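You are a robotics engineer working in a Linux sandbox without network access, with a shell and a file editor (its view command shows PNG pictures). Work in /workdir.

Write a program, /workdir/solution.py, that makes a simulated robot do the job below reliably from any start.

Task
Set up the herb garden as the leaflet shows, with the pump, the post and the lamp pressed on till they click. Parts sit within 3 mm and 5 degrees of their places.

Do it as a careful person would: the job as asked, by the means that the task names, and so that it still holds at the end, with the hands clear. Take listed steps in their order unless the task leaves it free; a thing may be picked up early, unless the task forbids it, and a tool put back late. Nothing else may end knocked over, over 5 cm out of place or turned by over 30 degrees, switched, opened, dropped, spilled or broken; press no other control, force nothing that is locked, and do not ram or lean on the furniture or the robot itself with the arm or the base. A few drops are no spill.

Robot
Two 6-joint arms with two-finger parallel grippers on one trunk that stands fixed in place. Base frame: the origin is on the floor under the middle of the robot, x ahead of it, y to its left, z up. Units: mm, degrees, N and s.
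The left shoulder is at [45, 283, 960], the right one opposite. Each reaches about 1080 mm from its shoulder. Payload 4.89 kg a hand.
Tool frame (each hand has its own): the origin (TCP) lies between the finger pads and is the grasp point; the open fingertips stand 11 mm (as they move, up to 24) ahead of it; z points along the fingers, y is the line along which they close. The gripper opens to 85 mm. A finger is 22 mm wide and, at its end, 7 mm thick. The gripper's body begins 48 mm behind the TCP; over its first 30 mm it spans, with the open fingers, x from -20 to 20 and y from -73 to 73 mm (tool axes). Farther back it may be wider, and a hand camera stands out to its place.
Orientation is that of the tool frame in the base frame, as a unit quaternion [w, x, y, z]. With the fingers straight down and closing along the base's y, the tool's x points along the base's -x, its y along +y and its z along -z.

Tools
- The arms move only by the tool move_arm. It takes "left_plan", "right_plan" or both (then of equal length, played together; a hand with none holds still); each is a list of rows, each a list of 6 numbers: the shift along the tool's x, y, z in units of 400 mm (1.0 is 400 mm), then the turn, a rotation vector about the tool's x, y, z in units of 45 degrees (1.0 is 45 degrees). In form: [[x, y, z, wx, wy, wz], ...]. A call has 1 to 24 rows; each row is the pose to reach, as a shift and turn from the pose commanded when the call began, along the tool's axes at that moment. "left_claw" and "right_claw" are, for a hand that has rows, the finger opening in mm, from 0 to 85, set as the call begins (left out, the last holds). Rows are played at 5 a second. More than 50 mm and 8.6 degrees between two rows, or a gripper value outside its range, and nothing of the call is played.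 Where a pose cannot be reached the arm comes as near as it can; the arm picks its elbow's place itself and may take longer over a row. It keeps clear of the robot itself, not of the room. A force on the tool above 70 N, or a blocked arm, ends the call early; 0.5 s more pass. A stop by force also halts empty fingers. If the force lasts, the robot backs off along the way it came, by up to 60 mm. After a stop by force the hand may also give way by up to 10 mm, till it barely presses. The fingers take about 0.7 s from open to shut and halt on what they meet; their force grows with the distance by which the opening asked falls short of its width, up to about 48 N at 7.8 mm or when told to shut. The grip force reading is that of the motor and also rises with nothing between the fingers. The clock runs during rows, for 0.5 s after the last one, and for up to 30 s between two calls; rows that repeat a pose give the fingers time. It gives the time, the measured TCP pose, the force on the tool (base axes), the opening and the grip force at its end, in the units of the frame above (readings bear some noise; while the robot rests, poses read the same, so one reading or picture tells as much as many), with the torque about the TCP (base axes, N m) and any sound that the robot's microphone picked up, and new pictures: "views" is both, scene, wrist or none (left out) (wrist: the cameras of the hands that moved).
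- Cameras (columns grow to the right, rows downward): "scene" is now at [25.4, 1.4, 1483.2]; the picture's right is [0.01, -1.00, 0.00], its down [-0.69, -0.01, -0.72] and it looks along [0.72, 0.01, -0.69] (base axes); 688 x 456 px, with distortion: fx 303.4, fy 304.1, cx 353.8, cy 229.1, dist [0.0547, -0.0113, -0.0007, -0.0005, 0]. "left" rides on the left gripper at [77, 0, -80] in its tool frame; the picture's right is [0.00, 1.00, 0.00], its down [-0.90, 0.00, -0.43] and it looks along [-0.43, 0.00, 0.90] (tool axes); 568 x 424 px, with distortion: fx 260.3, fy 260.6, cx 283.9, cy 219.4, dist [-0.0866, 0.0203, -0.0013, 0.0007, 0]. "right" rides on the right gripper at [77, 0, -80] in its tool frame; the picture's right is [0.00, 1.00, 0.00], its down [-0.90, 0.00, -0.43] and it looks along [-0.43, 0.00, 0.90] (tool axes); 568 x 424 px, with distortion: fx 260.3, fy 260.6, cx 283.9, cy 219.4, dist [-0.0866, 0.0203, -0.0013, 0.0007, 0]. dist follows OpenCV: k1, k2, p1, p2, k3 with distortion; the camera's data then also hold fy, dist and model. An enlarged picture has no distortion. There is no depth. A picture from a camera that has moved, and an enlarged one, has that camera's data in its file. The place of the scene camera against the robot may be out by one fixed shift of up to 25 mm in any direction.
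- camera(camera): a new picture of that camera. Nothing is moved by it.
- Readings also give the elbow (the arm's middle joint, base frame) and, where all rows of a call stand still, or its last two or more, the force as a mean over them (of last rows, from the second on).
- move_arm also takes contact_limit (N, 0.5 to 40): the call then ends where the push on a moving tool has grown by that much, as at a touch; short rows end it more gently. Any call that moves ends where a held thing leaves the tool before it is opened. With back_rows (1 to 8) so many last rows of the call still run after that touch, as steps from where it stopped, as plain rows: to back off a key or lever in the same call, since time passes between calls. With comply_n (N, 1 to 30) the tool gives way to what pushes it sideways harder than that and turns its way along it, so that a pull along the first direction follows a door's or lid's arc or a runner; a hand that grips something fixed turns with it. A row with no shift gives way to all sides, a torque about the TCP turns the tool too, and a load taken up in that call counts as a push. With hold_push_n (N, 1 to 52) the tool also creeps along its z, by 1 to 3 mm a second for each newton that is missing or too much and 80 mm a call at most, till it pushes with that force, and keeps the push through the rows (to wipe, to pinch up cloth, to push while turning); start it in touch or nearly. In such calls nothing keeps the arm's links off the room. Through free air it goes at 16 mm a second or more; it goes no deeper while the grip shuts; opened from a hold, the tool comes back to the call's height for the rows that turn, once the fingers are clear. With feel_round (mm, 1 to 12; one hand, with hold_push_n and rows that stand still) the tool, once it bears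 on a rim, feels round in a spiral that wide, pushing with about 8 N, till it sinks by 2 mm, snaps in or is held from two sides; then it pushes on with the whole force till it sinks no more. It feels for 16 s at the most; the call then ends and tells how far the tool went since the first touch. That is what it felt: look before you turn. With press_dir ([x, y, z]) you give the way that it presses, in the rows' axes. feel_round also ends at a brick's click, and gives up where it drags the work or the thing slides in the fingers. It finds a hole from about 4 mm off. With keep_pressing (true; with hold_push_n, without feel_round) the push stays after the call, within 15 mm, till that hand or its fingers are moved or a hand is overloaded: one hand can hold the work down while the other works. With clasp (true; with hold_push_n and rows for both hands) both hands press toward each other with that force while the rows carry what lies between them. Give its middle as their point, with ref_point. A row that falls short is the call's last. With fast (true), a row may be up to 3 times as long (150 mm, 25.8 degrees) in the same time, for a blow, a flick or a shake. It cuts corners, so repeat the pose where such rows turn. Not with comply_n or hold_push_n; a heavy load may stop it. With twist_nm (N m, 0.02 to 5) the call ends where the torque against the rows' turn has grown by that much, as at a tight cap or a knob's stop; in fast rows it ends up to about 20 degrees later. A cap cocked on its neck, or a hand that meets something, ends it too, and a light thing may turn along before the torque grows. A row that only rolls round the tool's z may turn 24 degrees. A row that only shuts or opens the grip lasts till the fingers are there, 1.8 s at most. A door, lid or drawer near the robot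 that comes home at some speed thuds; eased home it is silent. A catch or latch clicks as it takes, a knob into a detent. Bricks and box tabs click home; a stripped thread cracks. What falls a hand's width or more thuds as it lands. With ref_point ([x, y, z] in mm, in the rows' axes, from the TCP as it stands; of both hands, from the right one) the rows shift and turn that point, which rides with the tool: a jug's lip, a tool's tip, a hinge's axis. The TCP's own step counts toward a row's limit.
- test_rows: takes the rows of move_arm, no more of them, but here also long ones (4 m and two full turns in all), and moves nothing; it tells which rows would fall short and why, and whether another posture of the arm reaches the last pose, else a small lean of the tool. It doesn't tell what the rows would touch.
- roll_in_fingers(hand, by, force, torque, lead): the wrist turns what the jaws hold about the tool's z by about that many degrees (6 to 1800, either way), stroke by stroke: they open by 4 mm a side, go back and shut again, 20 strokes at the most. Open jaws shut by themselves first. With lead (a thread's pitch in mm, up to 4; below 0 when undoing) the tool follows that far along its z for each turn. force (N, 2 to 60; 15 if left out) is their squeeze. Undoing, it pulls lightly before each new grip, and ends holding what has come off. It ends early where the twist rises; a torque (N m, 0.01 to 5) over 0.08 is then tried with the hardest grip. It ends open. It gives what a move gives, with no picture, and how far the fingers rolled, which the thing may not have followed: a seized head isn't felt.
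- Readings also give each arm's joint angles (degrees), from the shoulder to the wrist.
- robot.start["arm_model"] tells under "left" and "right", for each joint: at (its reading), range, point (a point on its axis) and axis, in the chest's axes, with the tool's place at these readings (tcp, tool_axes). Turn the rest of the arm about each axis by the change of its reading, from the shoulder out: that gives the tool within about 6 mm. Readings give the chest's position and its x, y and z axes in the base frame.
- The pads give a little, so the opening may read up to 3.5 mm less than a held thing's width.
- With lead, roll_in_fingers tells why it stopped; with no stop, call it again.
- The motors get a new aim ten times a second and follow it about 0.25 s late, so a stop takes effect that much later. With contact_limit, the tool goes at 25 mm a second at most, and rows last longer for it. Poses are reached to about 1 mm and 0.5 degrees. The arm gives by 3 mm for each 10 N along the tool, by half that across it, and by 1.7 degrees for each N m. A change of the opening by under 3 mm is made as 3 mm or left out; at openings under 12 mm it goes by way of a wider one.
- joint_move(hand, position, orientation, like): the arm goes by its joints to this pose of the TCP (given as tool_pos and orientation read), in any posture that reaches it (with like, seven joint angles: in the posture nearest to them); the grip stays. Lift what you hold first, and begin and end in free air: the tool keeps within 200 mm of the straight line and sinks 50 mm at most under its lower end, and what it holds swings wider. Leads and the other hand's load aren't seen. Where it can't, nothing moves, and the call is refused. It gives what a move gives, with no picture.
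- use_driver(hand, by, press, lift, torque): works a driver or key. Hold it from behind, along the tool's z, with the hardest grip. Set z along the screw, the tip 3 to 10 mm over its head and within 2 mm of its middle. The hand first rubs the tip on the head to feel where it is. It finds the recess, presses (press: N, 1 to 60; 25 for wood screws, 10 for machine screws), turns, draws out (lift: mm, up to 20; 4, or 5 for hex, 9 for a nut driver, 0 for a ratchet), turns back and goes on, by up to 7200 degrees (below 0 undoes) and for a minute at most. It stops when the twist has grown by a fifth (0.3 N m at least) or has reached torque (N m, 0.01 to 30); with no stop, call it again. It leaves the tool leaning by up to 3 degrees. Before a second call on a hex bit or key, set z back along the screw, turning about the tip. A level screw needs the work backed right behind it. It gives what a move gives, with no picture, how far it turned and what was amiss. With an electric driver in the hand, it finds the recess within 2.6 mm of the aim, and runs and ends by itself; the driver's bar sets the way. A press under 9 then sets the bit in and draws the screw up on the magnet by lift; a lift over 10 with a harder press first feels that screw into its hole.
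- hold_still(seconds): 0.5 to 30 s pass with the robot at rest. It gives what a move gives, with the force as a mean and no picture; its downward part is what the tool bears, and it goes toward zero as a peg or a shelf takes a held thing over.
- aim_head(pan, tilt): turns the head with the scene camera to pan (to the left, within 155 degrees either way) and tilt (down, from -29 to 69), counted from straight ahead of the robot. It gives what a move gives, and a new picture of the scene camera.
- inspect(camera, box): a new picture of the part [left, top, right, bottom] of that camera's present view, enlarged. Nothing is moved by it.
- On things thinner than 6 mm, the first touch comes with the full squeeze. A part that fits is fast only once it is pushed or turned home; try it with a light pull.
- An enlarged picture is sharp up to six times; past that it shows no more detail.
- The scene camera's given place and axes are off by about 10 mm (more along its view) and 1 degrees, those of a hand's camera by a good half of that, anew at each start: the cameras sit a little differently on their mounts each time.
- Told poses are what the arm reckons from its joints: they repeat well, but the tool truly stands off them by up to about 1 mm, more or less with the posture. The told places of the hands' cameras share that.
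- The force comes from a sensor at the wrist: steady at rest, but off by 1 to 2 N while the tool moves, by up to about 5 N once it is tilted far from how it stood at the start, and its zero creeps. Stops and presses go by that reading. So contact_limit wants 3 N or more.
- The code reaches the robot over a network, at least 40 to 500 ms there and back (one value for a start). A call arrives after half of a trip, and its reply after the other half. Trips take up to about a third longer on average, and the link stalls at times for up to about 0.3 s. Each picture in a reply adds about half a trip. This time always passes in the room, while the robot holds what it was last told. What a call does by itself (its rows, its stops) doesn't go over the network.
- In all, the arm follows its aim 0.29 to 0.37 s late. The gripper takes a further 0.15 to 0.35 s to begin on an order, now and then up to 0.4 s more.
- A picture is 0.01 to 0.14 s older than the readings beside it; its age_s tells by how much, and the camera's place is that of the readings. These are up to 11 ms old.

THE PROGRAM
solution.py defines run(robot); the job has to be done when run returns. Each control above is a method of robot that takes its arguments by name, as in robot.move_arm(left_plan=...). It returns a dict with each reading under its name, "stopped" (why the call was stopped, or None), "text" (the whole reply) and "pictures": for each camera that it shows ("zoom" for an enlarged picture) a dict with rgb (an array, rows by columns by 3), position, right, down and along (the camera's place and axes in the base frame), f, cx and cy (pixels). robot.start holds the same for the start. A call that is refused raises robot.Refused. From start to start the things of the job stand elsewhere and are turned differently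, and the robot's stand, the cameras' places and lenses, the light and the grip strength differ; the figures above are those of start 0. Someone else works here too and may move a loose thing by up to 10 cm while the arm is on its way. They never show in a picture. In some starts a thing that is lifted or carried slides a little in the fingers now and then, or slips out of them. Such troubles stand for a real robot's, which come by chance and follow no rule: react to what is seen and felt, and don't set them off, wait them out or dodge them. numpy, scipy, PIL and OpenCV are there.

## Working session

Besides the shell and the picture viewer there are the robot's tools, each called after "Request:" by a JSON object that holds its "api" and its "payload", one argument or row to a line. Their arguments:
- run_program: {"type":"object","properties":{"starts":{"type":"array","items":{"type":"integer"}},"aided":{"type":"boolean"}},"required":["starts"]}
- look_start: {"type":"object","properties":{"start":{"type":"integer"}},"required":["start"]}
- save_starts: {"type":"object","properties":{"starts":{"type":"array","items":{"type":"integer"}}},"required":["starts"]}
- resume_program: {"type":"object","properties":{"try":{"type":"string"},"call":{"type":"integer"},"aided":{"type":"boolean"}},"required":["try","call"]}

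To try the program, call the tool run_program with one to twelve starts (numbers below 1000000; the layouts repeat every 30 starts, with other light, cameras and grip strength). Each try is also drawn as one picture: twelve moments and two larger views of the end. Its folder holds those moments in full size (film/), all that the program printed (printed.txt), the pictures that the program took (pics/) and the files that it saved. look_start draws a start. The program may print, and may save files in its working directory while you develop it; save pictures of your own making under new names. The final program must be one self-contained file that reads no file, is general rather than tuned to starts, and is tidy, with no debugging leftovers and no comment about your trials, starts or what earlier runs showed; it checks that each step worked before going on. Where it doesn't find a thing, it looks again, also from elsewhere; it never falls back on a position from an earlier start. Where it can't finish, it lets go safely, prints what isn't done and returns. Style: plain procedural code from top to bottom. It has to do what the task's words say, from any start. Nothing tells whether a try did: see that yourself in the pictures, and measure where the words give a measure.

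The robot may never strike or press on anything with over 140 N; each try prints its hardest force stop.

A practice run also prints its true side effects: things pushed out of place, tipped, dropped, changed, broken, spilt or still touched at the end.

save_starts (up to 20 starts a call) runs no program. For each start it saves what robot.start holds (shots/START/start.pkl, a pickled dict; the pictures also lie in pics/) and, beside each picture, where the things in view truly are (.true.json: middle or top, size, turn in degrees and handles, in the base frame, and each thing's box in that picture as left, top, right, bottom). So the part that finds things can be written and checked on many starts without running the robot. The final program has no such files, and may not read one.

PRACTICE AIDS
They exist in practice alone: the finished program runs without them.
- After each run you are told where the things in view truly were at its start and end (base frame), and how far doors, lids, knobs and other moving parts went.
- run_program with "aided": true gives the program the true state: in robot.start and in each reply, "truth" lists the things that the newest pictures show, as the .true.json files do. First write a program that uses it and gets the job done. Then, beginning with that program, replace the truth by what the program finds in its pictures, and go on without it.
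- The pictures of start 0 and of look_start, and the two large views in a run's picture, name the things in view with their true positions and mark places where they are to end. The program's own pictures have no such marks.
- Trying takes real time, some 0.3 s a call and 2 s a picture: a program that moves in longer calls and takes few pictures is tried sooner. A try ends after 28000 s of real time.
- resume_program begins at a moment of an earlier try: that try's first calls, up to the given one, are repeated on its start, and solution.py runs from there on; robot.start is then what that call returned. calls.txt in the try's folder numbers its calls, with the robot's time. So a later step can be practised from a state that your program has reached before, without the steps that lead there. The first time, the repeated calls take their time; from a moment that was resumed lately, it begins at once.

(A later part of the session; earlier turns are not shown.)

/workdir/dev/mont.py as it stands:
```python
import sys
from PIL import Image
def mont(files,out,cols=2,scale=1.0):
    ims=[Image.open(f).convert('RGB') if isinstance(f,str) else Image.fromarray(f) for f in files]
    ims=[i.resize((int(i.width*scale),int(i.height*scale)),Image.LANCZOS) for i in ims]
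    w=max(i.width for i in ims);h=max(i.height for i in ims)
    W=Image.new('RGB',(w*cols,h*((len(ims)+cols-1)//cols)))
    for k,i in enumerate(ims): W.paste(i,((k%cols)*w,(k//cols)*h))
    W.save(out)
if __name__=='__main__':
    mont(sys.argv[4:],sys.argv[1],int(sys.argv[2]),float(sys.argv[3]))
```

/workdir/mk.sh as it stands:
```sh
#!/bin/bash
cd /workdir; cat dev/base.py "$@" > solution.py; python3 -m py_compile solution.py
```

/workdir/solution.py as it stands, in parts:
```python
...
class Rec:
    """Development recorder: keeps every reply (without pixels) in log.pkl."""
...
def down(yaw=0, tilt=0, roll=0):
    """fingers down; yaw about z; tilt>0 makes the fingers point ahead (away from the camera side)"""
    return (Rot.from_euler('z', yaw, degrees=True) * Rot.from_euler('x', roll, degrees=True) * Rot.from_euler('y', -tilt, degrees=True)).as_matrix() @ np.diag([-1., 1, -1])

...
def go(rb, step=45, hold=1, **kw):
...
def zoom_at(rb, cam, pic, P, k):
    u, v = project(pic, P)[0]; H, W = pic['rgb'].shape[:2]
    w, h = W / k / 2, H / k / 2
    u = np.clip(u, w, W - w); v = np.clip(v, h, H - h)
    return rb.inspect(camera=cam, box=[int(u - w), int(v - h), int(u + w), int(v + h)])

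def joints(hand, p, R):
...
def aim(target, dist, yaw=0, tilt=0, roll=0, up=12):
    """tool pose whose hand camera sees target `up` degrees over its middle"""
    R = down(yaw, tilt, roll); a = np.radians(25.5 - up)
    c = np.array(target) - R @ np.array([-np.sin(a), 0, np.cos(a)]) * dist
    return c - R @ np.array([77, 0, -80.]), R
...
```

View /workdir/v/a.png

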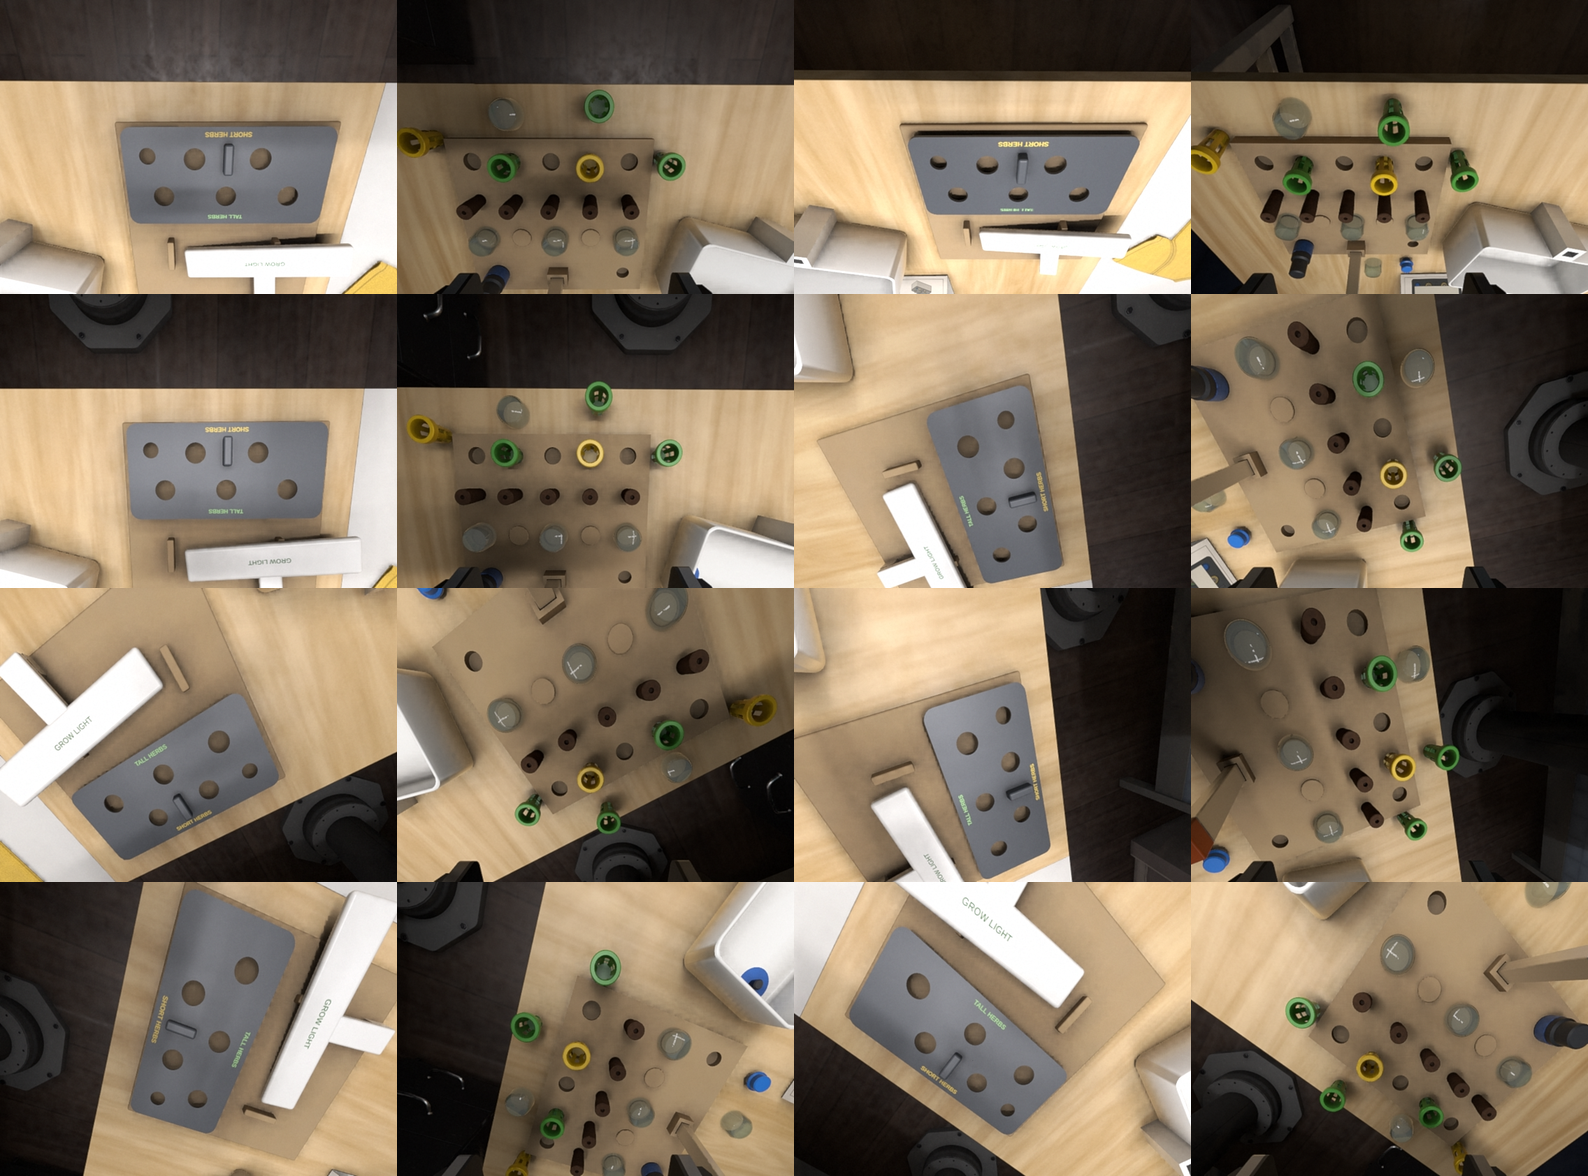

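```bash
cd /workdir; cat > dev/data.py <<'EOF'
import pickle, numpy as np
from PIL import Image
def load(run):
    """list of pictures in call order, each with rgb, cam, kind, state, call"""
    L=pickle.load(open(run+'/log.pkl','rb')); out=[]
    for i,(n,kw,d) in enumerate(L):
        for c,p in d['pictures'].items():
            p=dict(p); p['rgb']=np.array(Image.open(run+'/'+p['file'])); p['kind']=c; p['cam']=kw.get('camera',c) if c=='zoom' else c
            p['state']=d['state']; p['call']=i; p['truth']=d.get('truth'); out.append(p)
    return out
EOF
cat > dev/cal.py <<'EOF'
import sys; sys.path.insert(0,'dev')
from data import *; import cv2, itertools
from scipy.optimize import least_squares
from scipy.spatial.transform import Rotation as Rot
np.set_printoptions(precision=2,suppress=True,linewidth=160)
def norm_pts(pic,uv):
    K=np.array([[pic['f'],0,pic['cx']],[0,pic.get('fy',pic['f']),pic['cy']],[0,0,1]])
    x=cv2.undistortPoints(np.array(uv,float).reshape(-1,1,2),K,np.array(pic.get('dist',[0]*5),float))[:,0]
    return np.c_[x,np.ones(len(x))]
def feats(p):
    g=cv2.cvtColor(p['rgb'],cv2.COLOR_RGB2GRAY)
    k,d=cv2.SIFT_create(2500,contrastThreshold=0.006,enable_precise_upscale=True).detectAndCompute(g,None)
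    return norm_pts(p,[a.pt for a in k]),d
def cam(p,x):
    A=np.c_[p['right'],p['down'],p['along']]
    return p['position']+A@x[:3], A@Rot.from_rotvec(x[3:6],degrees=True).as_matrix()
def miss(x,pa,pb,a,b):
    ca,A=cam(pa,x);cb,B=cam(pb,x)
    if len(x)>6: a=a*[1+x[6]/100,1+x[6]/100,1]; b=b*[1+x[6]/100,1+x[6]/100,1]
    ra=a@A.T; rb=b@B.T; ra/=np.linalg.norm(ra,axis=1)[:,None]; rb/=np.linalg.norm(rb,axis=1)[:,None]
    t=cb-ca; t/=np.linalg.norm(t)
    return np.cross(ra,rb)@t/np.sqrt((np.cross(ra,t)**2).sum(1)+(np.cross(rb,t)**2).sum(1))*400
def pairs(P):
    F=[feats(p) for p in P]; M=[]
    for i,j in itertools.combinations(range(len(P)),2):
        m=[a for a,b in cv2.BFMatcher().knnMatch(F[i][1],F[j][1],k=2) if a.distance<0.75*b.distance]
        a=F[i][0][[q.queryIdx for q in m]]; b=F[j][0][[q.trainIdx for q in m]]
        if len(a)<5: continue
        k=abs(miss(np.zeros(6),P[i],P[j],a,b))<15
        M.append((i,j,a[k],b[k]))
    return M
def solve(P,M,n=6):
    f=lambda x:np.concatenate([miss(x,P[i],P[j],a,b) for i,j,a,b in M])
    x=np.zeros(n)
    for s in(3,1,.4): x=least_squares(f,x,loss='cauchy',f_scale=s).x
    r=f(x); return x,len(r),np.median(abs(r))
if __name__=='__main__':
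  D=load(sys.argv[1])
  for h in('left','right'):
    for kind in('zoom',h):
        P=[p for p in D if p['cam']==h and p['kind']==kind and p['call']>0]
        M=pairs(P); print(h,kind,*solve(P,M)); print('   f',*solve(P,M,7))
        for S in([0,1,3,4,6,7],[2,3,5,8,9,10,11],[0,1,3,6,10,11],[0,1,4,7,10,11]):
            print('    ',S,*solve(P,[m for m in M if m[0] in S and m[1] in S]))
EOF
time python3 dev/cal.py runs/006_start0
```

```text
left zoom [  3.92 -12.15   0.64  -0.69   0.01  -0.36] 2439 0.5163326319569579
   f [  3.91 -12.3    0.32  -0.68   0.01  -0.37  -0.53] 2439 0.5219242704869537
     [0, 1, 3, 4, 6, 7] [  3.91  -6.73 -31.05  -0.78   0.13  -0.63] 591 0.4837562042562417
     [2, 3, 5, 8, 9, 10, 11] [  3.83 -12.47   0.5   -0.7    0.02  -0.35] 629 0.4634967832446401
     [0, 1, 3, 6, 10, 11] [  3.75 -11.24  -7.49  -0.73   0.07  -0.35] 571 0.5361155609410989
     [0, 1, 4, 7, 10, 11] [  4.33 -11.84  -4.62  -0.76  -0.03  -0.4 ] 523 0.5168577593710341
left left [  4.05 -11.89   0.44  -0.67   0.03  -0.36] 3512 0.6430662848804473
   f [  4.07 -11.96  -0.1   -0.67   0.03  -0.35  -0.3 ] 3512 0.648331931374683
     [0, 1, 3, 4, 6, 7] [  3.46 -14.23  15.07  -0.65   0.13  -0.5 ] 775 0.6213422666463311
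     [2, 3, 5, 8, 9, 10, 11] [  4.19 -12.2    1.23  -0.66   0.02  -0.35] 950 0.7070640890667305
     [0, 1, 3, 6, 10, 11] [  4.   -11.31  -3.09  -0.66   0.04  -0.37] 943 0.601988879390454
     [0, 1, 4, 7, 10, 11] [  4.31 -13.08   0.61  -0.75   0.01  -0.41] 704 0.6066863414674971
right zoom [ 7.56  2.72  0.99 -0.3   0.65  0.11] 1819 1.1743440243736174
   f [ 7.59  2.5   0.54 -0.27  0.63  0.12 -0.69] 1819 1.1525812441121135
     [0, 1, 3, 4, 6, 7] [  8.54  13.43 -49.26  -0.41   0.69   0.  ] 445 0.876273462630441
     [2, 3, 5, 8, 9, 10, 11] [ 7.75  2.36  3.68 -0.32  0.61  0.11] 543 1.9451275408994797
     [0, 1, 3, 6, 10, 11] [ 3.15  4.84  2.3  -0.06  1.27  0.34] 434 2.0798379862637746
     [0, 1, 4, 7, 10, 11] [ 6.55  1.11  5.61 -0.35  0.75  0.12] 398 1.6056154001500031
right right [ 7.34  3.42  1.59 -0.23  0.73 -0.03] 2834 0.7552342905164717
   f [ 7.34  3.23  0.87 -0.24  0.73 -0.03 -0.31] 2834 0.7588229585488744
     [0, 1, 3, 4, 6, 7] [ 7.3   4.84 -1.94 -0.17  0.69  0.08] 607 0.7817288436501239
     [2, 3, 5, 8, 9, 10, 11] [ 7.97  3.43  2.4  -0.21  0.68 -0.02] 802 0.7068759006567158
     [0, 1, 3, 6, 10, 11] [ 7.74  3.92  1.6  -0.17  0.7  -0.06] 810 0.6523831532723332
     [0, 1, 4, 7, 10, 11] [ 6.78 -1.14  2.93 -0.49  0.79  0.01] 574 0.89475665443727
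real	0m22.621s
user	0m37.548s
sys	0m0.511s
```

```bash
cd /workdir; cat > dev/geo.py <<'EOF'
import sys; sys.path.insert(0,'/workdir/dev')
from data import *; import cv2
from scipy.optimize import least_squares
from scipy.spatial.transform import Rotation as Rot
from mont import mont
np.set_printoptions(precision=2,suppress=True,linewidth=160)
def cam(p,x):
    A=np.c_[p['right'],p['down'],p['along']]
    return p['position']+A@x[:3], A@Rot.from_rotvec(x[3:6],degrees=True).as_matrix()
def proj(p,x,P):
    c,A=cam(p,x); d=(np.asarray(P,float)-c)@A; k=1+(x[6]/100 if len(x)>6 else 0)
    return d[...,:2]/d[...,2:]*p['f']*k+[p['cx'],p['cy']]+(x[7:9]*p['f']/260 if len(x)>7 else 0)
def plane_view(p,x,O,U,V,w,h,res=4,grid=10):
    """picture resampled on the plane O+uU+vV, u right in -w..w, v up in -h..h"""
    u,v=np.meshgrid(np.arange(-w*res,w*res+1)/res,-np.arange(-h*res,h*res+1)/res)
    uv=proj(p,x,np.array(O,float)+u[...,None]*np.array(U,float)+v[...,None]*np.array(V,float)).astype('f4')
    im=cv2.remap(p['rgb'],uv[...,0],uv[...,1],cv2.INTER_CUBIC)
    if grid:
        o=im.copy()
        for a in range(-(w//grid)*grid,w+1,grid):
            cv2.line(o,((a+w)*res,0),((a+w)*res,2*h*res),(255,0,255) if a==0 else (0,255,255),1); cv2.putText(im,str(a),((a+w)*res+1,10),0,.35,(255,0,0))
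        for a in range(-(h//grid)*grid,h+1,grid):
            cv2.line(o,(0,(h-a)*res),(2*w*res,(h-a)*res),(255,0,255) if a==0 else (0,255,255),1); cv2.putText(im,str(a),(0,(h-a)*res-1),0,.35,(255,0,0))
        im=(0.7*im+0.3*o).astype('u1')
    return im
def circle(c,r,n=32):
    a=np.arange(n)*2*np.pi/n; d=np.c_[np.cos(a),np.sin(a),0*a]
    return np.array(c)+r*d, np.c_[-d[:,1],d[:,0],0*a]
def seg(a,b,step=5):
    a,b=np.array(a,float),np.array(b,float); L=np.linalg.norm(b-a); n=max(2,int(L/step)); t=(np.arange(n)[:,None]+.5)/n
    return a+(b-a)*t, np.tile((b-a)/L,(n,1))
def join(parts): return np.vstack([p[0] for p in parts]),np.vstack([p[1] for p in parts])
def place(m,p,R): return m[0]@R.T+p, m[1]@R.T
def Rz(a): return Rot.from_euler('z',a,degrees=True).as_matrix()
def edges(p,x,P,T,w):
    if 'g' not in p: p['g']=cv2.GaussianBlur(np.sqrt(p['rgb'].astype('f4')+4),(0,0),.8)
    uv=proj(p,x,P); t=proj(p,x,P+T*.1)-uv; t/=np.linalg.norm(t,axis=1)[:,None]+1e-9; n=np.c_[t[:,1],-t[:,0]]
    s=np.arange(-np.ceil(w)-1,np.ceil(w)+1.01,.5)
    pr=0
    for k in(-1.5,0,1.5):
        q=(uv[:,None]+k*t[:,None]+s[None,:,None]*n[:,None]).astype('f4'); pr=pr+cv2.remap(p['g'],q[...,0],q[...,1],cv2.INTER_LINEAR,borderMode=cv2.BORDER_REPLICATE)/3
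    g=np.linalg.norm(pr[:,2:]-pr[:,:-2],axis=2); s=s[1:-1]
    peak=(g[:,1:-1]>=g[:,2:])&(g[:,1:-1]>=g[:,:-2])
    sc=g[:,1:-1]*peak*np.exp(-.5*(s[1:-1]/w)**2); i=sc.argmax(1)+1; r=np.arange(len(i))
    a,b,c=g[r,i-1],g[r,i],g[r,i+1]; off=s[i]+.25*(a-c)/np.minimum(a-2*b+c,-1e-6)
    H,W=p['rgb'].shape[:2]
    ok=(sc.max(1)>.12)&(uv[:,0]>w+2)&(uv[:,0]<W-w-3)&(uv[:,1]>w+2)&(uv[:,1]<H-w-3)
    return uv+n*off[:,None],n,ok*np.minimum(b,.6)/.6
def fit(P,model,x,ws=(8,4,2,1.5),prior=None,verbose=True):
    """model(x,p)->(camx,points,tangents)"""
    x=np.array(x,float); x0=x.copy()
    for w in ws:
        E=[edges(p,*model(x,p),w) for p in P]
        def f(x):
            r=[]
            for p,(e,n,k) in zip(P,E):
                c,Q,_=model(x,p); r.append((((proj(p,c,Q)-e)*n).sum(1)*k)[k>0])
            return np.concatenate(r+[(x-x0)*(1e-3 if prior is None else prior)])
        x=least_squares(f,x,loss='cauchy',f_scale=w/4,max_nfev=12).x
    r=f(x)
    if verbose: print('n',len(r),'med',np.median(abs(r)).round(3),end=' ')
    return x
def draw(p,c,P,k=2,col=(255,0,255),im=None):
    if im is None: im=cv2.resize(p['rgb'],None,fx=k,fy=k,interpolation=cv2.INTER_CUBIC)
    for u,v in (proj(p,c,P)+.5)*k-.5:
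        if abs(u)<1e4 and abs(v)<1e4: cv2.circle(im,(int(u*8),int(v*8)),6,col,-1,cv2.LINE_AA,3)
    return im
EOF
cat > dev/t.py <<'EOF'
from geo import *
D=load('runs/006_start0'); P=[p for p in D if p['cam']=='left' and p['kind']=='zoom']
x=np.array([3.92,-12.15,0.64,-0.69,0.01,-0.36])
mont([plane_view(P[i],x,[694,370,753],[0,-1,0],[1,0,0],145,75,3) for i in(2,1,10,11)],'v/a.png',2)
EOF
python3 dev/t.py
```

```text
(no output)
```

View /workdir/v/a.png

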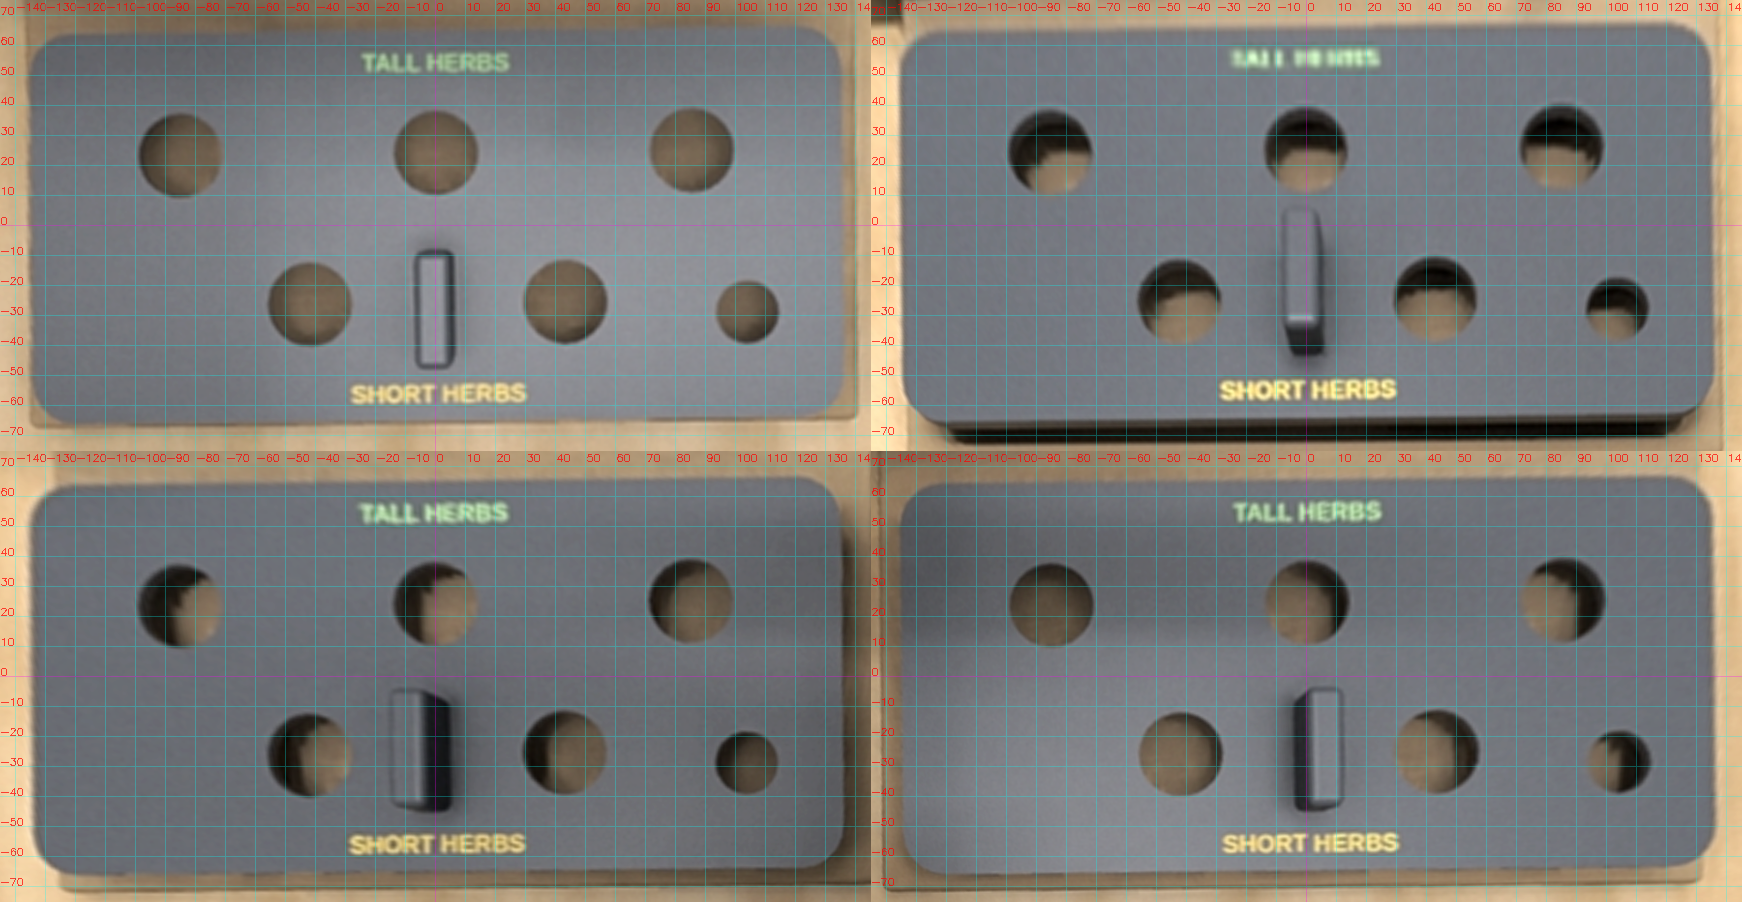

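```bash
cd /workdir; cat >> dev/geo.py <<'EOF'
def rrect(a,b,r,z=0,step=5):
    parts=[seg([-a+r,s*b,z],[a-r,s*b,z],step) for s in(1,-1)]+[seg([s*a,-b+r,z],[s*a,b-r,z],step) for s in(1,-1)]
    if r>3:
        P,T=circle([0,0,z],r,20); parts.append((P+np.sign(P-[0,0,z]+1e-6)*[a-r,b-r,0],T))
    return join(parts)
EOF
cat > dev/t.py <<'EOF'
from geo import *
D=load('runs/006_start0'); P=[p for p in D if p['cam']=='left' and p['kind']=='zoom']
def deck(g):
    return join([circle([u,v,0],g[5]) for u,v in[(-g[0],g[1]),(0,g[1]),(g[0],g[1]),(-g[2],g[3]),(g[2],g[3])]]+[circle([g[6],g[7],0],g[8],24),rrect(g[9],g[10],g[4])])
g0=[85,24,42.5,-26,15,14,103.5,-30,10.5,135,65]
x0=[3.92,-12.15,0.64,-0.69,0.01,-0.36,0,0,0, 694,370,753,-89.5]
def model(x,p): return (x[:9],)+place(deck(x[13:]),x[9:12],Rz(x[12]))
pr=np.full(24,1e-3); pr[6:9]=1e3
x=fit(P,model,x0+g0,(4,2,1.5),pr); print(x[:9],x[9:13],x[13:])
pr[6:9]=1e-3
y=fit(P,model,x,(2,1.5),pr); print(y[:9],y[9:13],y[13:])
pr[6:9]=1e3; pr[13:]=1e3
for S in([0,1,3,4,6,7],[2,3,5,8,9,10,11],[0,1,3,6,10,11],[0,1,4,7,10,11],[0,4,10,11],[1,4,7,9]):
    y=fit([P[i] for i in S],model,x,(2,1.5),pr); print(S,y[:6],y[9:13])
for i,p in enumerate(P):
    y=fit([p],lambda y,p:(x[:9],)+place(deck(x[13:]),y[:3],Rz(y[3])),x[9:13],(2,1.5)); print(i,y)
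EOF
time python3 dev/t.py
```

```text
Traceback (most recent call last):
  File "/workdir/dev/t.py", line 9, in <module>
    x=fit(P,model,x0+g0,(4,2,1.5),pr); print(x[:9],x[9:13],x[13:])
  File "/workdir/dev/geo.py", line 59, in fit
    x=least_squares(f,x,loss='cauchy',f_scale=w/4,max_nfev=12).x
      ~~~~~~~~~~~~~^^^^^^^^^^^^^^^^^^^^^^^^^^^^^^^^^^^^^^^^^^^
  File "/workdir/dev/geo.py", line 57, in f
    c,Q,_=model(x,p); r.append((((proj(p,c,Q)-e)*n).sum(1)*k)[k>0])
                                  ~~~~~~~~~~~^~
ValueError: operands could not be broadcast together with shapes (336,2) (340,2) 

real	0m1.078s
user	0m1.076s
sys	0m0.121s
```

```bash
cd /workdir; sed -i 's/n=max(2,int(L\/step))/n=step if step<0 and False else (-step if step<0 else max(2,int(L\/step)))/' dev/geo.py; sed -i 's/rrect(g\[9\],g\[10\],g\[4\])/rrect(g[9],g[10],g[4],0,-30)/' dev/t.py; time python3 dev/t.py 2>&1 | tail -30
```

```text
n 3910 med 0.149 [  4.15 -12.42  -0.79  -0.77   0.01  -0.53   0.    -0.    -0.  ] [693.96 369.71 753.64 -89.24] [ 85.27  24.05  42.65 -26.12  14.75  13.79 103.34 -30.11  10.23 135.5   65.26]
n 3908 med 0.132 [  4.39 -12.23  -1.55  -0.32   0.04  -0.48  -1.09   0.32  -2.65] [693.91 370.3  753.9  -89.3 ] [ 86.52  24.43  43.28 -26.49  14.95  13.99 104.85 -30.53  10.38 137.49  66.23]
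n 1966 med 0.108 [0, 1, 3, 4, 6, 7] [  3.85 -11.87  -1.29  -0.73   0.08  -0.61] [693.9  369.73 754.17 -89.12]
n 2289 med 0.15 [2, 3, 5, 8, 9, 10, 11] [  4.25 -12.8   -0.52  -0.77  -0.06  -0.29] [693.9  369.62 753.28 -89.5 ]
n 1966 med 0.146 [0, 1, 3, 6, 10, 11] [  3.28 -13.31  -0.39  -0.87   0.18  -0.63] [693.8  369.68 753.22 -89.09]
n 1968 med 0.148 [0, 1, 4, 7, 10, 11] [  3.68 -12.73  -0.32  -0.78   0.12  -0.66] [693.94 369.71 753.15 -89.1 ]
n 1320 med 0.112 [0, 4, 10, 11] [  4.15 -13.29  -0.11  -0.88  -0.02  -0.26] [694.18 369.8  753.   -89.51]
n 1320 med 0.089 [1, 4, 7, 9] [  4.04 -12.36  -0.82  -0.75   0.01  -0.49] [694.15 369.84 753.57 -89.26]
n 328 med 0.087 0 [693.79 369.57 753.93 -89.2 ]
n 328 med 0.103 1 [694.27 369.94 753.47 -89.19]
n 328 med 0.111 2 [693.9  369.65 754.36 -89.2 ]
n 325 med 0.09 3 [693.85 369.68 753.54 -89.23]
n 328 med 0.068 4 [694.12 369.84 753.58 -89.26]
n 328 med 0.067 5 [693.59 369.91 753.36 -89.23]
n 328 med 0.103 6 [693.92 369.71 753.44 -89.24]
n 328 med 0.073 7 [694.06 369.72 753.64 -89.22]
n 328 med 0.079 8 [693.89 369.48 753.5  -89.27]
n 328 med 0.116 9 [694.11 369.81 753.7  -89.15]
n 328 med 0.107 10 [693.89 369.52 753.19 -89.27]
n 328 med 0.101 11 [694.02 370.05 753.92 -89.22]
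real	0m6.780s
user	0m11.631s
sys	0m0.152s
```

```bash
cd /workdir; cat > dev/t.py <<'EOF'
from geo import *
D=load('runs/006_start0'); P=[p for p in D if p['cam']=='left' and p['kind']=='zoom']
def deck(g):
    return join([circle([u,v,0],g[5]) for u,v in[(-g[0],g[1]),(0,g[1]),(g[0],g[1]),(-g[2],g[3]),(g[2],g[3])]]+[circle([g[6],g[7],0],g[8],24),rrect(g[9],g[10],g[4],0,-30)])
g0=[85,24,42.5,-26,15,13.75,103,-30,10.2,135,65]
x0=[4.15,-12.42,-0.79,-0.77,0.01,-0.53,0,0,0, 694,370,753.5,-89.3]
def model(x,p): return (x[:9],)+place(deck(x[13:]),x[9:12],Rz(x[12]))
pr=np.full(24,1e-3); pr[13]=1e3; 
y=fit(P,model,x0+g0,(2,1.5,1.5),pr); print(y[:9],y[9:13],y[13:])
pr[7:9]=1e3
y=fit(P,model,x0+g0,(2,1.5,1.5),pr); print(y[:9],y[9:13],y[13:])
pr[6]=1e3
y=fit(P,model,x0+g0,(2,1.5,1.5),pr); print(y[:9],y[9:13],y[13:])
# per-view free 6dof pose + shared intrinsics
n=len(P)
for i,p in enumerate(P): p['i']=i
M=deck(y[13:])
def m2(x,p):
    k=x[3+6*p['i']:9+6*p['i']]
    return (np.r_[k,x[:3]],)+place(M,y[9:12],Rz(y[12]))
z=fit(P,m2,np.r_[0,0,0,np.tile(y[:6],n)],(2,1.5)); print(z[:3]); print(z[3:].reshape(-1,6))
print({k:v for k,v in P[0].items() if k not in('rgb','g','truth','state')})
EOF
time python3 dev/t.py 2>&1 | tail -30
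```

```text
n 3910 med 0.137 [  4.23 -13.06   2.26  -0.47   0.03  -0.51  -0.47   0.17  -1.73] [693.99 369.59 753.76 -89.26] [ 85.    24.    42.53 -26.02  14.67  13.76 103.04 -30.    10.2  135.1   65.07]
n 3909 med 0.143 [  4.12 -12.65  -0.48  -0.77   0.02  -0.55   0.25  -0.    -0.  ] [693.96 369.58 753.62 -89.22] [ 85.    23.98  42.51 -26.03  14.68  13.75 103.01 -30.    10.2  135.07  65.05]
n 3910 med 0.15 [  4.14 -12.58   0.29  -0.76   0.01  -0.54   0.    -0.    -0.  ] [693.97 369.58 753.64 -89.24] [ 85.    23.98  42.52 -26.04  14.71  13.75 103.02 -30.02  10.2  135.08  65.05]
n 3961 med 0.078 [-0.26 -0.19 -1.21]
[[  4.09 -13.76   1.65  -0.7   -0.01  -0.5 ]
 [  2.78 -11.96   1.37  -0.37   0.13  -0.44]
 [  5.35 -15.44   1.61  -0.95  -0.21  -0.53]
 [  3.15 -13.98   1.72  -0.72   0.11  -0.48]
 [  4.28 -13.28   1.44  -0.63  -0.02  -0.54]
 [  2.48 -12.52   1.32  -0.5    0.18  -0.42]
 [  3.51 -13.27   1.5   -0.62   0.06  -0.48]
 [  5.12 -13.45   1.87  -0.64  -0.19  -0.61]
 [  3.8  -13.14   1.42  -0.58   0.04  -0.52]
 [  4.23 -14.02   1.93  -0.65  -0.07  -0.47]
 [  4.05 -11.57   1.51  -0.35   0.02  -0.47]
 [  3.02 -13.55   1.32  -0.64   0.12  -0.46]]
{'position': array([ 618.1,  329.5, 1090.5]), 'right': array([-0.,  1., -0.]), 'down': array([0.9 , 0.  , 0.43]), 'along': array([ 0.43, -0.  , -0.9 ]), 'f': 359.6, 'cx': 284.5, 'cy': 329.5, 'age_s': 0.07, 'file': 'p002_zoom.png', 'kind': 'zoom', 'cam': 'left', 'call': 2, 'i': 0}
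real	0m7.408s
user	0m12.442s
sys	0m0.152s
```

```bash
cd /workdir
cat > dev/e3.py <<'EOF'
def shot(rb,h,target,dist,yaw,tilt,roll,k):
    p,R=aim(target,dist,yaw,tilt,roll)
    assert joints(h,p,R) is not None,(target,p)
    r=go(rb,**{h:(p,R)},hold=3,views='wrist')
    zoom_at(rb,h,r['pictures'][h],target,k)
    return r
PLAN=[('right',[640,-230,760],330,0,0,0,1.5),('right',[760,-330,760],330,0,0,0,1.5),('right',[760,-130,760],330,0,0,0,1.5),
      ('right',[600,-330,760],330,0,0,0,1.5),('right',[607,-215,760],200,0,0,0,3),('right',[607,-215,760],210,0,55,0,3),('right',[616,-334,748],210,0,55,0,3.5),
      ('right',[730,-280,780],280,0,50,0,3),('right',[860,-390,780],330,0,40,0,5),('right',[860,-280,870],400,0,50,0,2.5),('right',[940,-180,745],380,0,40,0,6),
      ('right',[860,-280,950],230,0,0,0,4),('right',[860,-280,950],200,0,45,0,4),
      ('left',[845,36,825],330,0,10,0,1.3),('left',[775,55,825],200,0,5,0,4),('left',[850,-60,740],400,-15,20,-12,5),('left',[800,50,780],330,0,50,0,1.5),
      ('left',[870,420,790],300,0,10,0,1.3),('left',[870,420,790],300,0,50,0,1.3),('left',[870,440,780],300,-90,40,0,1.5),('left',[700,370,750],250,0,60,0,1.3)]
def run(robot):
    rb = Rec(robot)
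    for h in('left','right'):
        rb.inspect(camera=h,box=[95,141,473,423])
    for a in PLAN:
        shot(rb,*a)
        if a[1]==[860,-280,950] and a[4]==45: go(rb,right=([500,-330,1100],down()))
if __name__=='__main__':
    np.set_printoptions(precision=0,suppress=True)
    for h,t,d,y,ti,ro,k in PLAN:
        L=aim(t,d,y,ti,ro); print(h,L[0],joints(h,*L))
EOF
./mk.sh dev/e3.py; python3 solution.py
```

```text
right [ 640. -230. 1001.] [  5.  17.  92. 108.  90.   5.]
right [ 760. -330. 1001.] [ -4.  30.  73. 103.  90.  -4.]
right [ 760. -130. 1001.] [12. 37. 61. 98. 90. 12.]
right [ 600. -330. 1001.] [ -5.   9. 102. 111.  90.  -5.]
right [ 637. -215.  874.] [  7.  25. 101. 126.  90.   7.]
right [ 521. -215.  854.] [ 14.  36. 144. 235. 102.   8.]
right [ 530. -334.  842.] [-10.  41. 152. 247.  81.  -6.]
right [ 590. -280.  912.] [  1.  20. 139. 210.  91.   1.]
right [ 705. -390.  965.] [-12.  17. 119. 175.  82. -10.]
right [ 613. -280. 1056.] [  1.   0. 129. 180.  91.   1.]
right [ 745. -180.  959.] [ 11.  27. 104. 171.  97.   9.]
right [ 883. -280. 1094.] [ 0. 60.  6. 66. 90.  0.]
right [ 800. -280. 1052.] [  1.  23.  98. 166.  90.   0.]
left [ 803.   36. 1062.] [19. 45. 42. 96. 93. 19.]
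left [795.  55. 942.] [ 17.  46.  55. 106.  91.  17.]
left [ 748.   29. 1018.] [ 17.  31.  76. 128.  79.   6.]
left [615.  50. 935.] [ 30.  28. 115. 189. 113.  20.]
left [ 840.  420. 1000.] [-10.  35.  68. 113.  88. -10.]
left [712. 420. 931.] [-17.  25. 124. 197.  77. -11.]
left [870. 571. 947.] [ -30.   61.   29.   67.   56. -127.]
left [568. 370. 848.] [-17.  44. 147. 250.  76.  -9.]
```

Request:
{"api": "run_program", "payload": {
  "starts": [0],
  "aided": true
}}

```text
start 0: the program ran to its end; ended at 56 s after 45 calls; force stops 0; side effects: none; picture: runs/007_start0/film.png
truly, at the start (base frame, mm): garden tank middle [845.0, 36.0, 777.0], turned 75.0 degrees; planting deck middle [694.0, 370.0, 756.0], turned -90.0 degrees; green pod basket middle [674.0, -124.0, 759.0], turned 80.0 degrees; peat plug middle [730.0, -172.0, 767.0], turned -90.0 degrees; pod dome middle [792.0, -172.0, 765.0], turned -90.0 degrees; green pod basket middle [607.0, -215.0, 759.0], turned 178.0 degrees; peat plug middle [730.0, -226.0, 767.0], turned -90.0 degrees; pod dome middle [616.0, -334.0, 747.0], turned -91.0 degrees; green pod basket middle [675.0, -334.0, 764.0], turned -90.0 degrees; peat plug middle [730.0, -280.0, 767.0], turned -90.0 degrees; pod dome middle [792.0, -280.0, 765.0], turned -90.0 degrees; yellow pod basket middle [675.0, -226.0, 764.0], turned -90.0 degrees; peat plug middle [730.0, -334.0, 767.0], turned -90.0 degrees; pod dome middle [954.0, -253.0, 747.0], turned 38.0 degrees; yellow pod basket middle [646.0, -438.0, 759.0], turned -36.0 degrees; peat plug middle [730.0, -388.0, 767.0], turned -90.0 degrees
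truly, at the end (base frame, mm): garden tank middle [845.0, 36.0, 777.0], turned 75.0 degrees; planting deck middle [694.0, 370.0, 756.0], turned -90.0 degrees; green pod basket middle [674.0, -124.0, 759.0], turned 80.0 degrees; peat plug middle [730.0, -172.0, 767.0], turned -90.0 degrees; pod dome middle [792.0, -172.0, 765.0], turned -90.0 degrees; green pod basket middle [607.0, -215.0, 759.0], turned 178.0 degrees; peat plug middle [730.0, -226.0, 767.0], turned -90.0 degrees; pod dome middle [616.0, -334.0, 747.0], turned -91.0 degrees; green pod basket middle [675.0, -334.0, 764.0], turned -90.0 degrees; peat plug middle [730.0, -280.0, 767.0], turned -90.0 degrees; pod dome middle [792.0, -280.0, 765.0], turned -90.0 degrees; yellow pod basket middle [675.0, -226.0, 764.0], turned -90.0 degrees; peat plug middle [730.0, -334.0, 767.0], turned -90.0 degrees; pod dome middle [954.0, -253.0, 747.0], turned 38.0 degrees; yellow pod basket middle [646.0, -438.0, 759.0], turned -36.0 degrees; peat plug middle [730.0, -388.0, 767.0], turned -90.0 degrees
```

```bash
cd /workdir; R=$(ls -d runs/* | tail -1); echo $R; Z=($(ls $R/p*_zoom.png)); python3 dev/mont.py v/a.png 3 1 ${Z[0]} ${Z[1]} ${Z[@]:6:9} ${Z[16]};  python3 dev/mont.py v/b.png 3 1 ${Z[15]} ${Z[@]:17:6}
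```

```text
runs/007_start0
```

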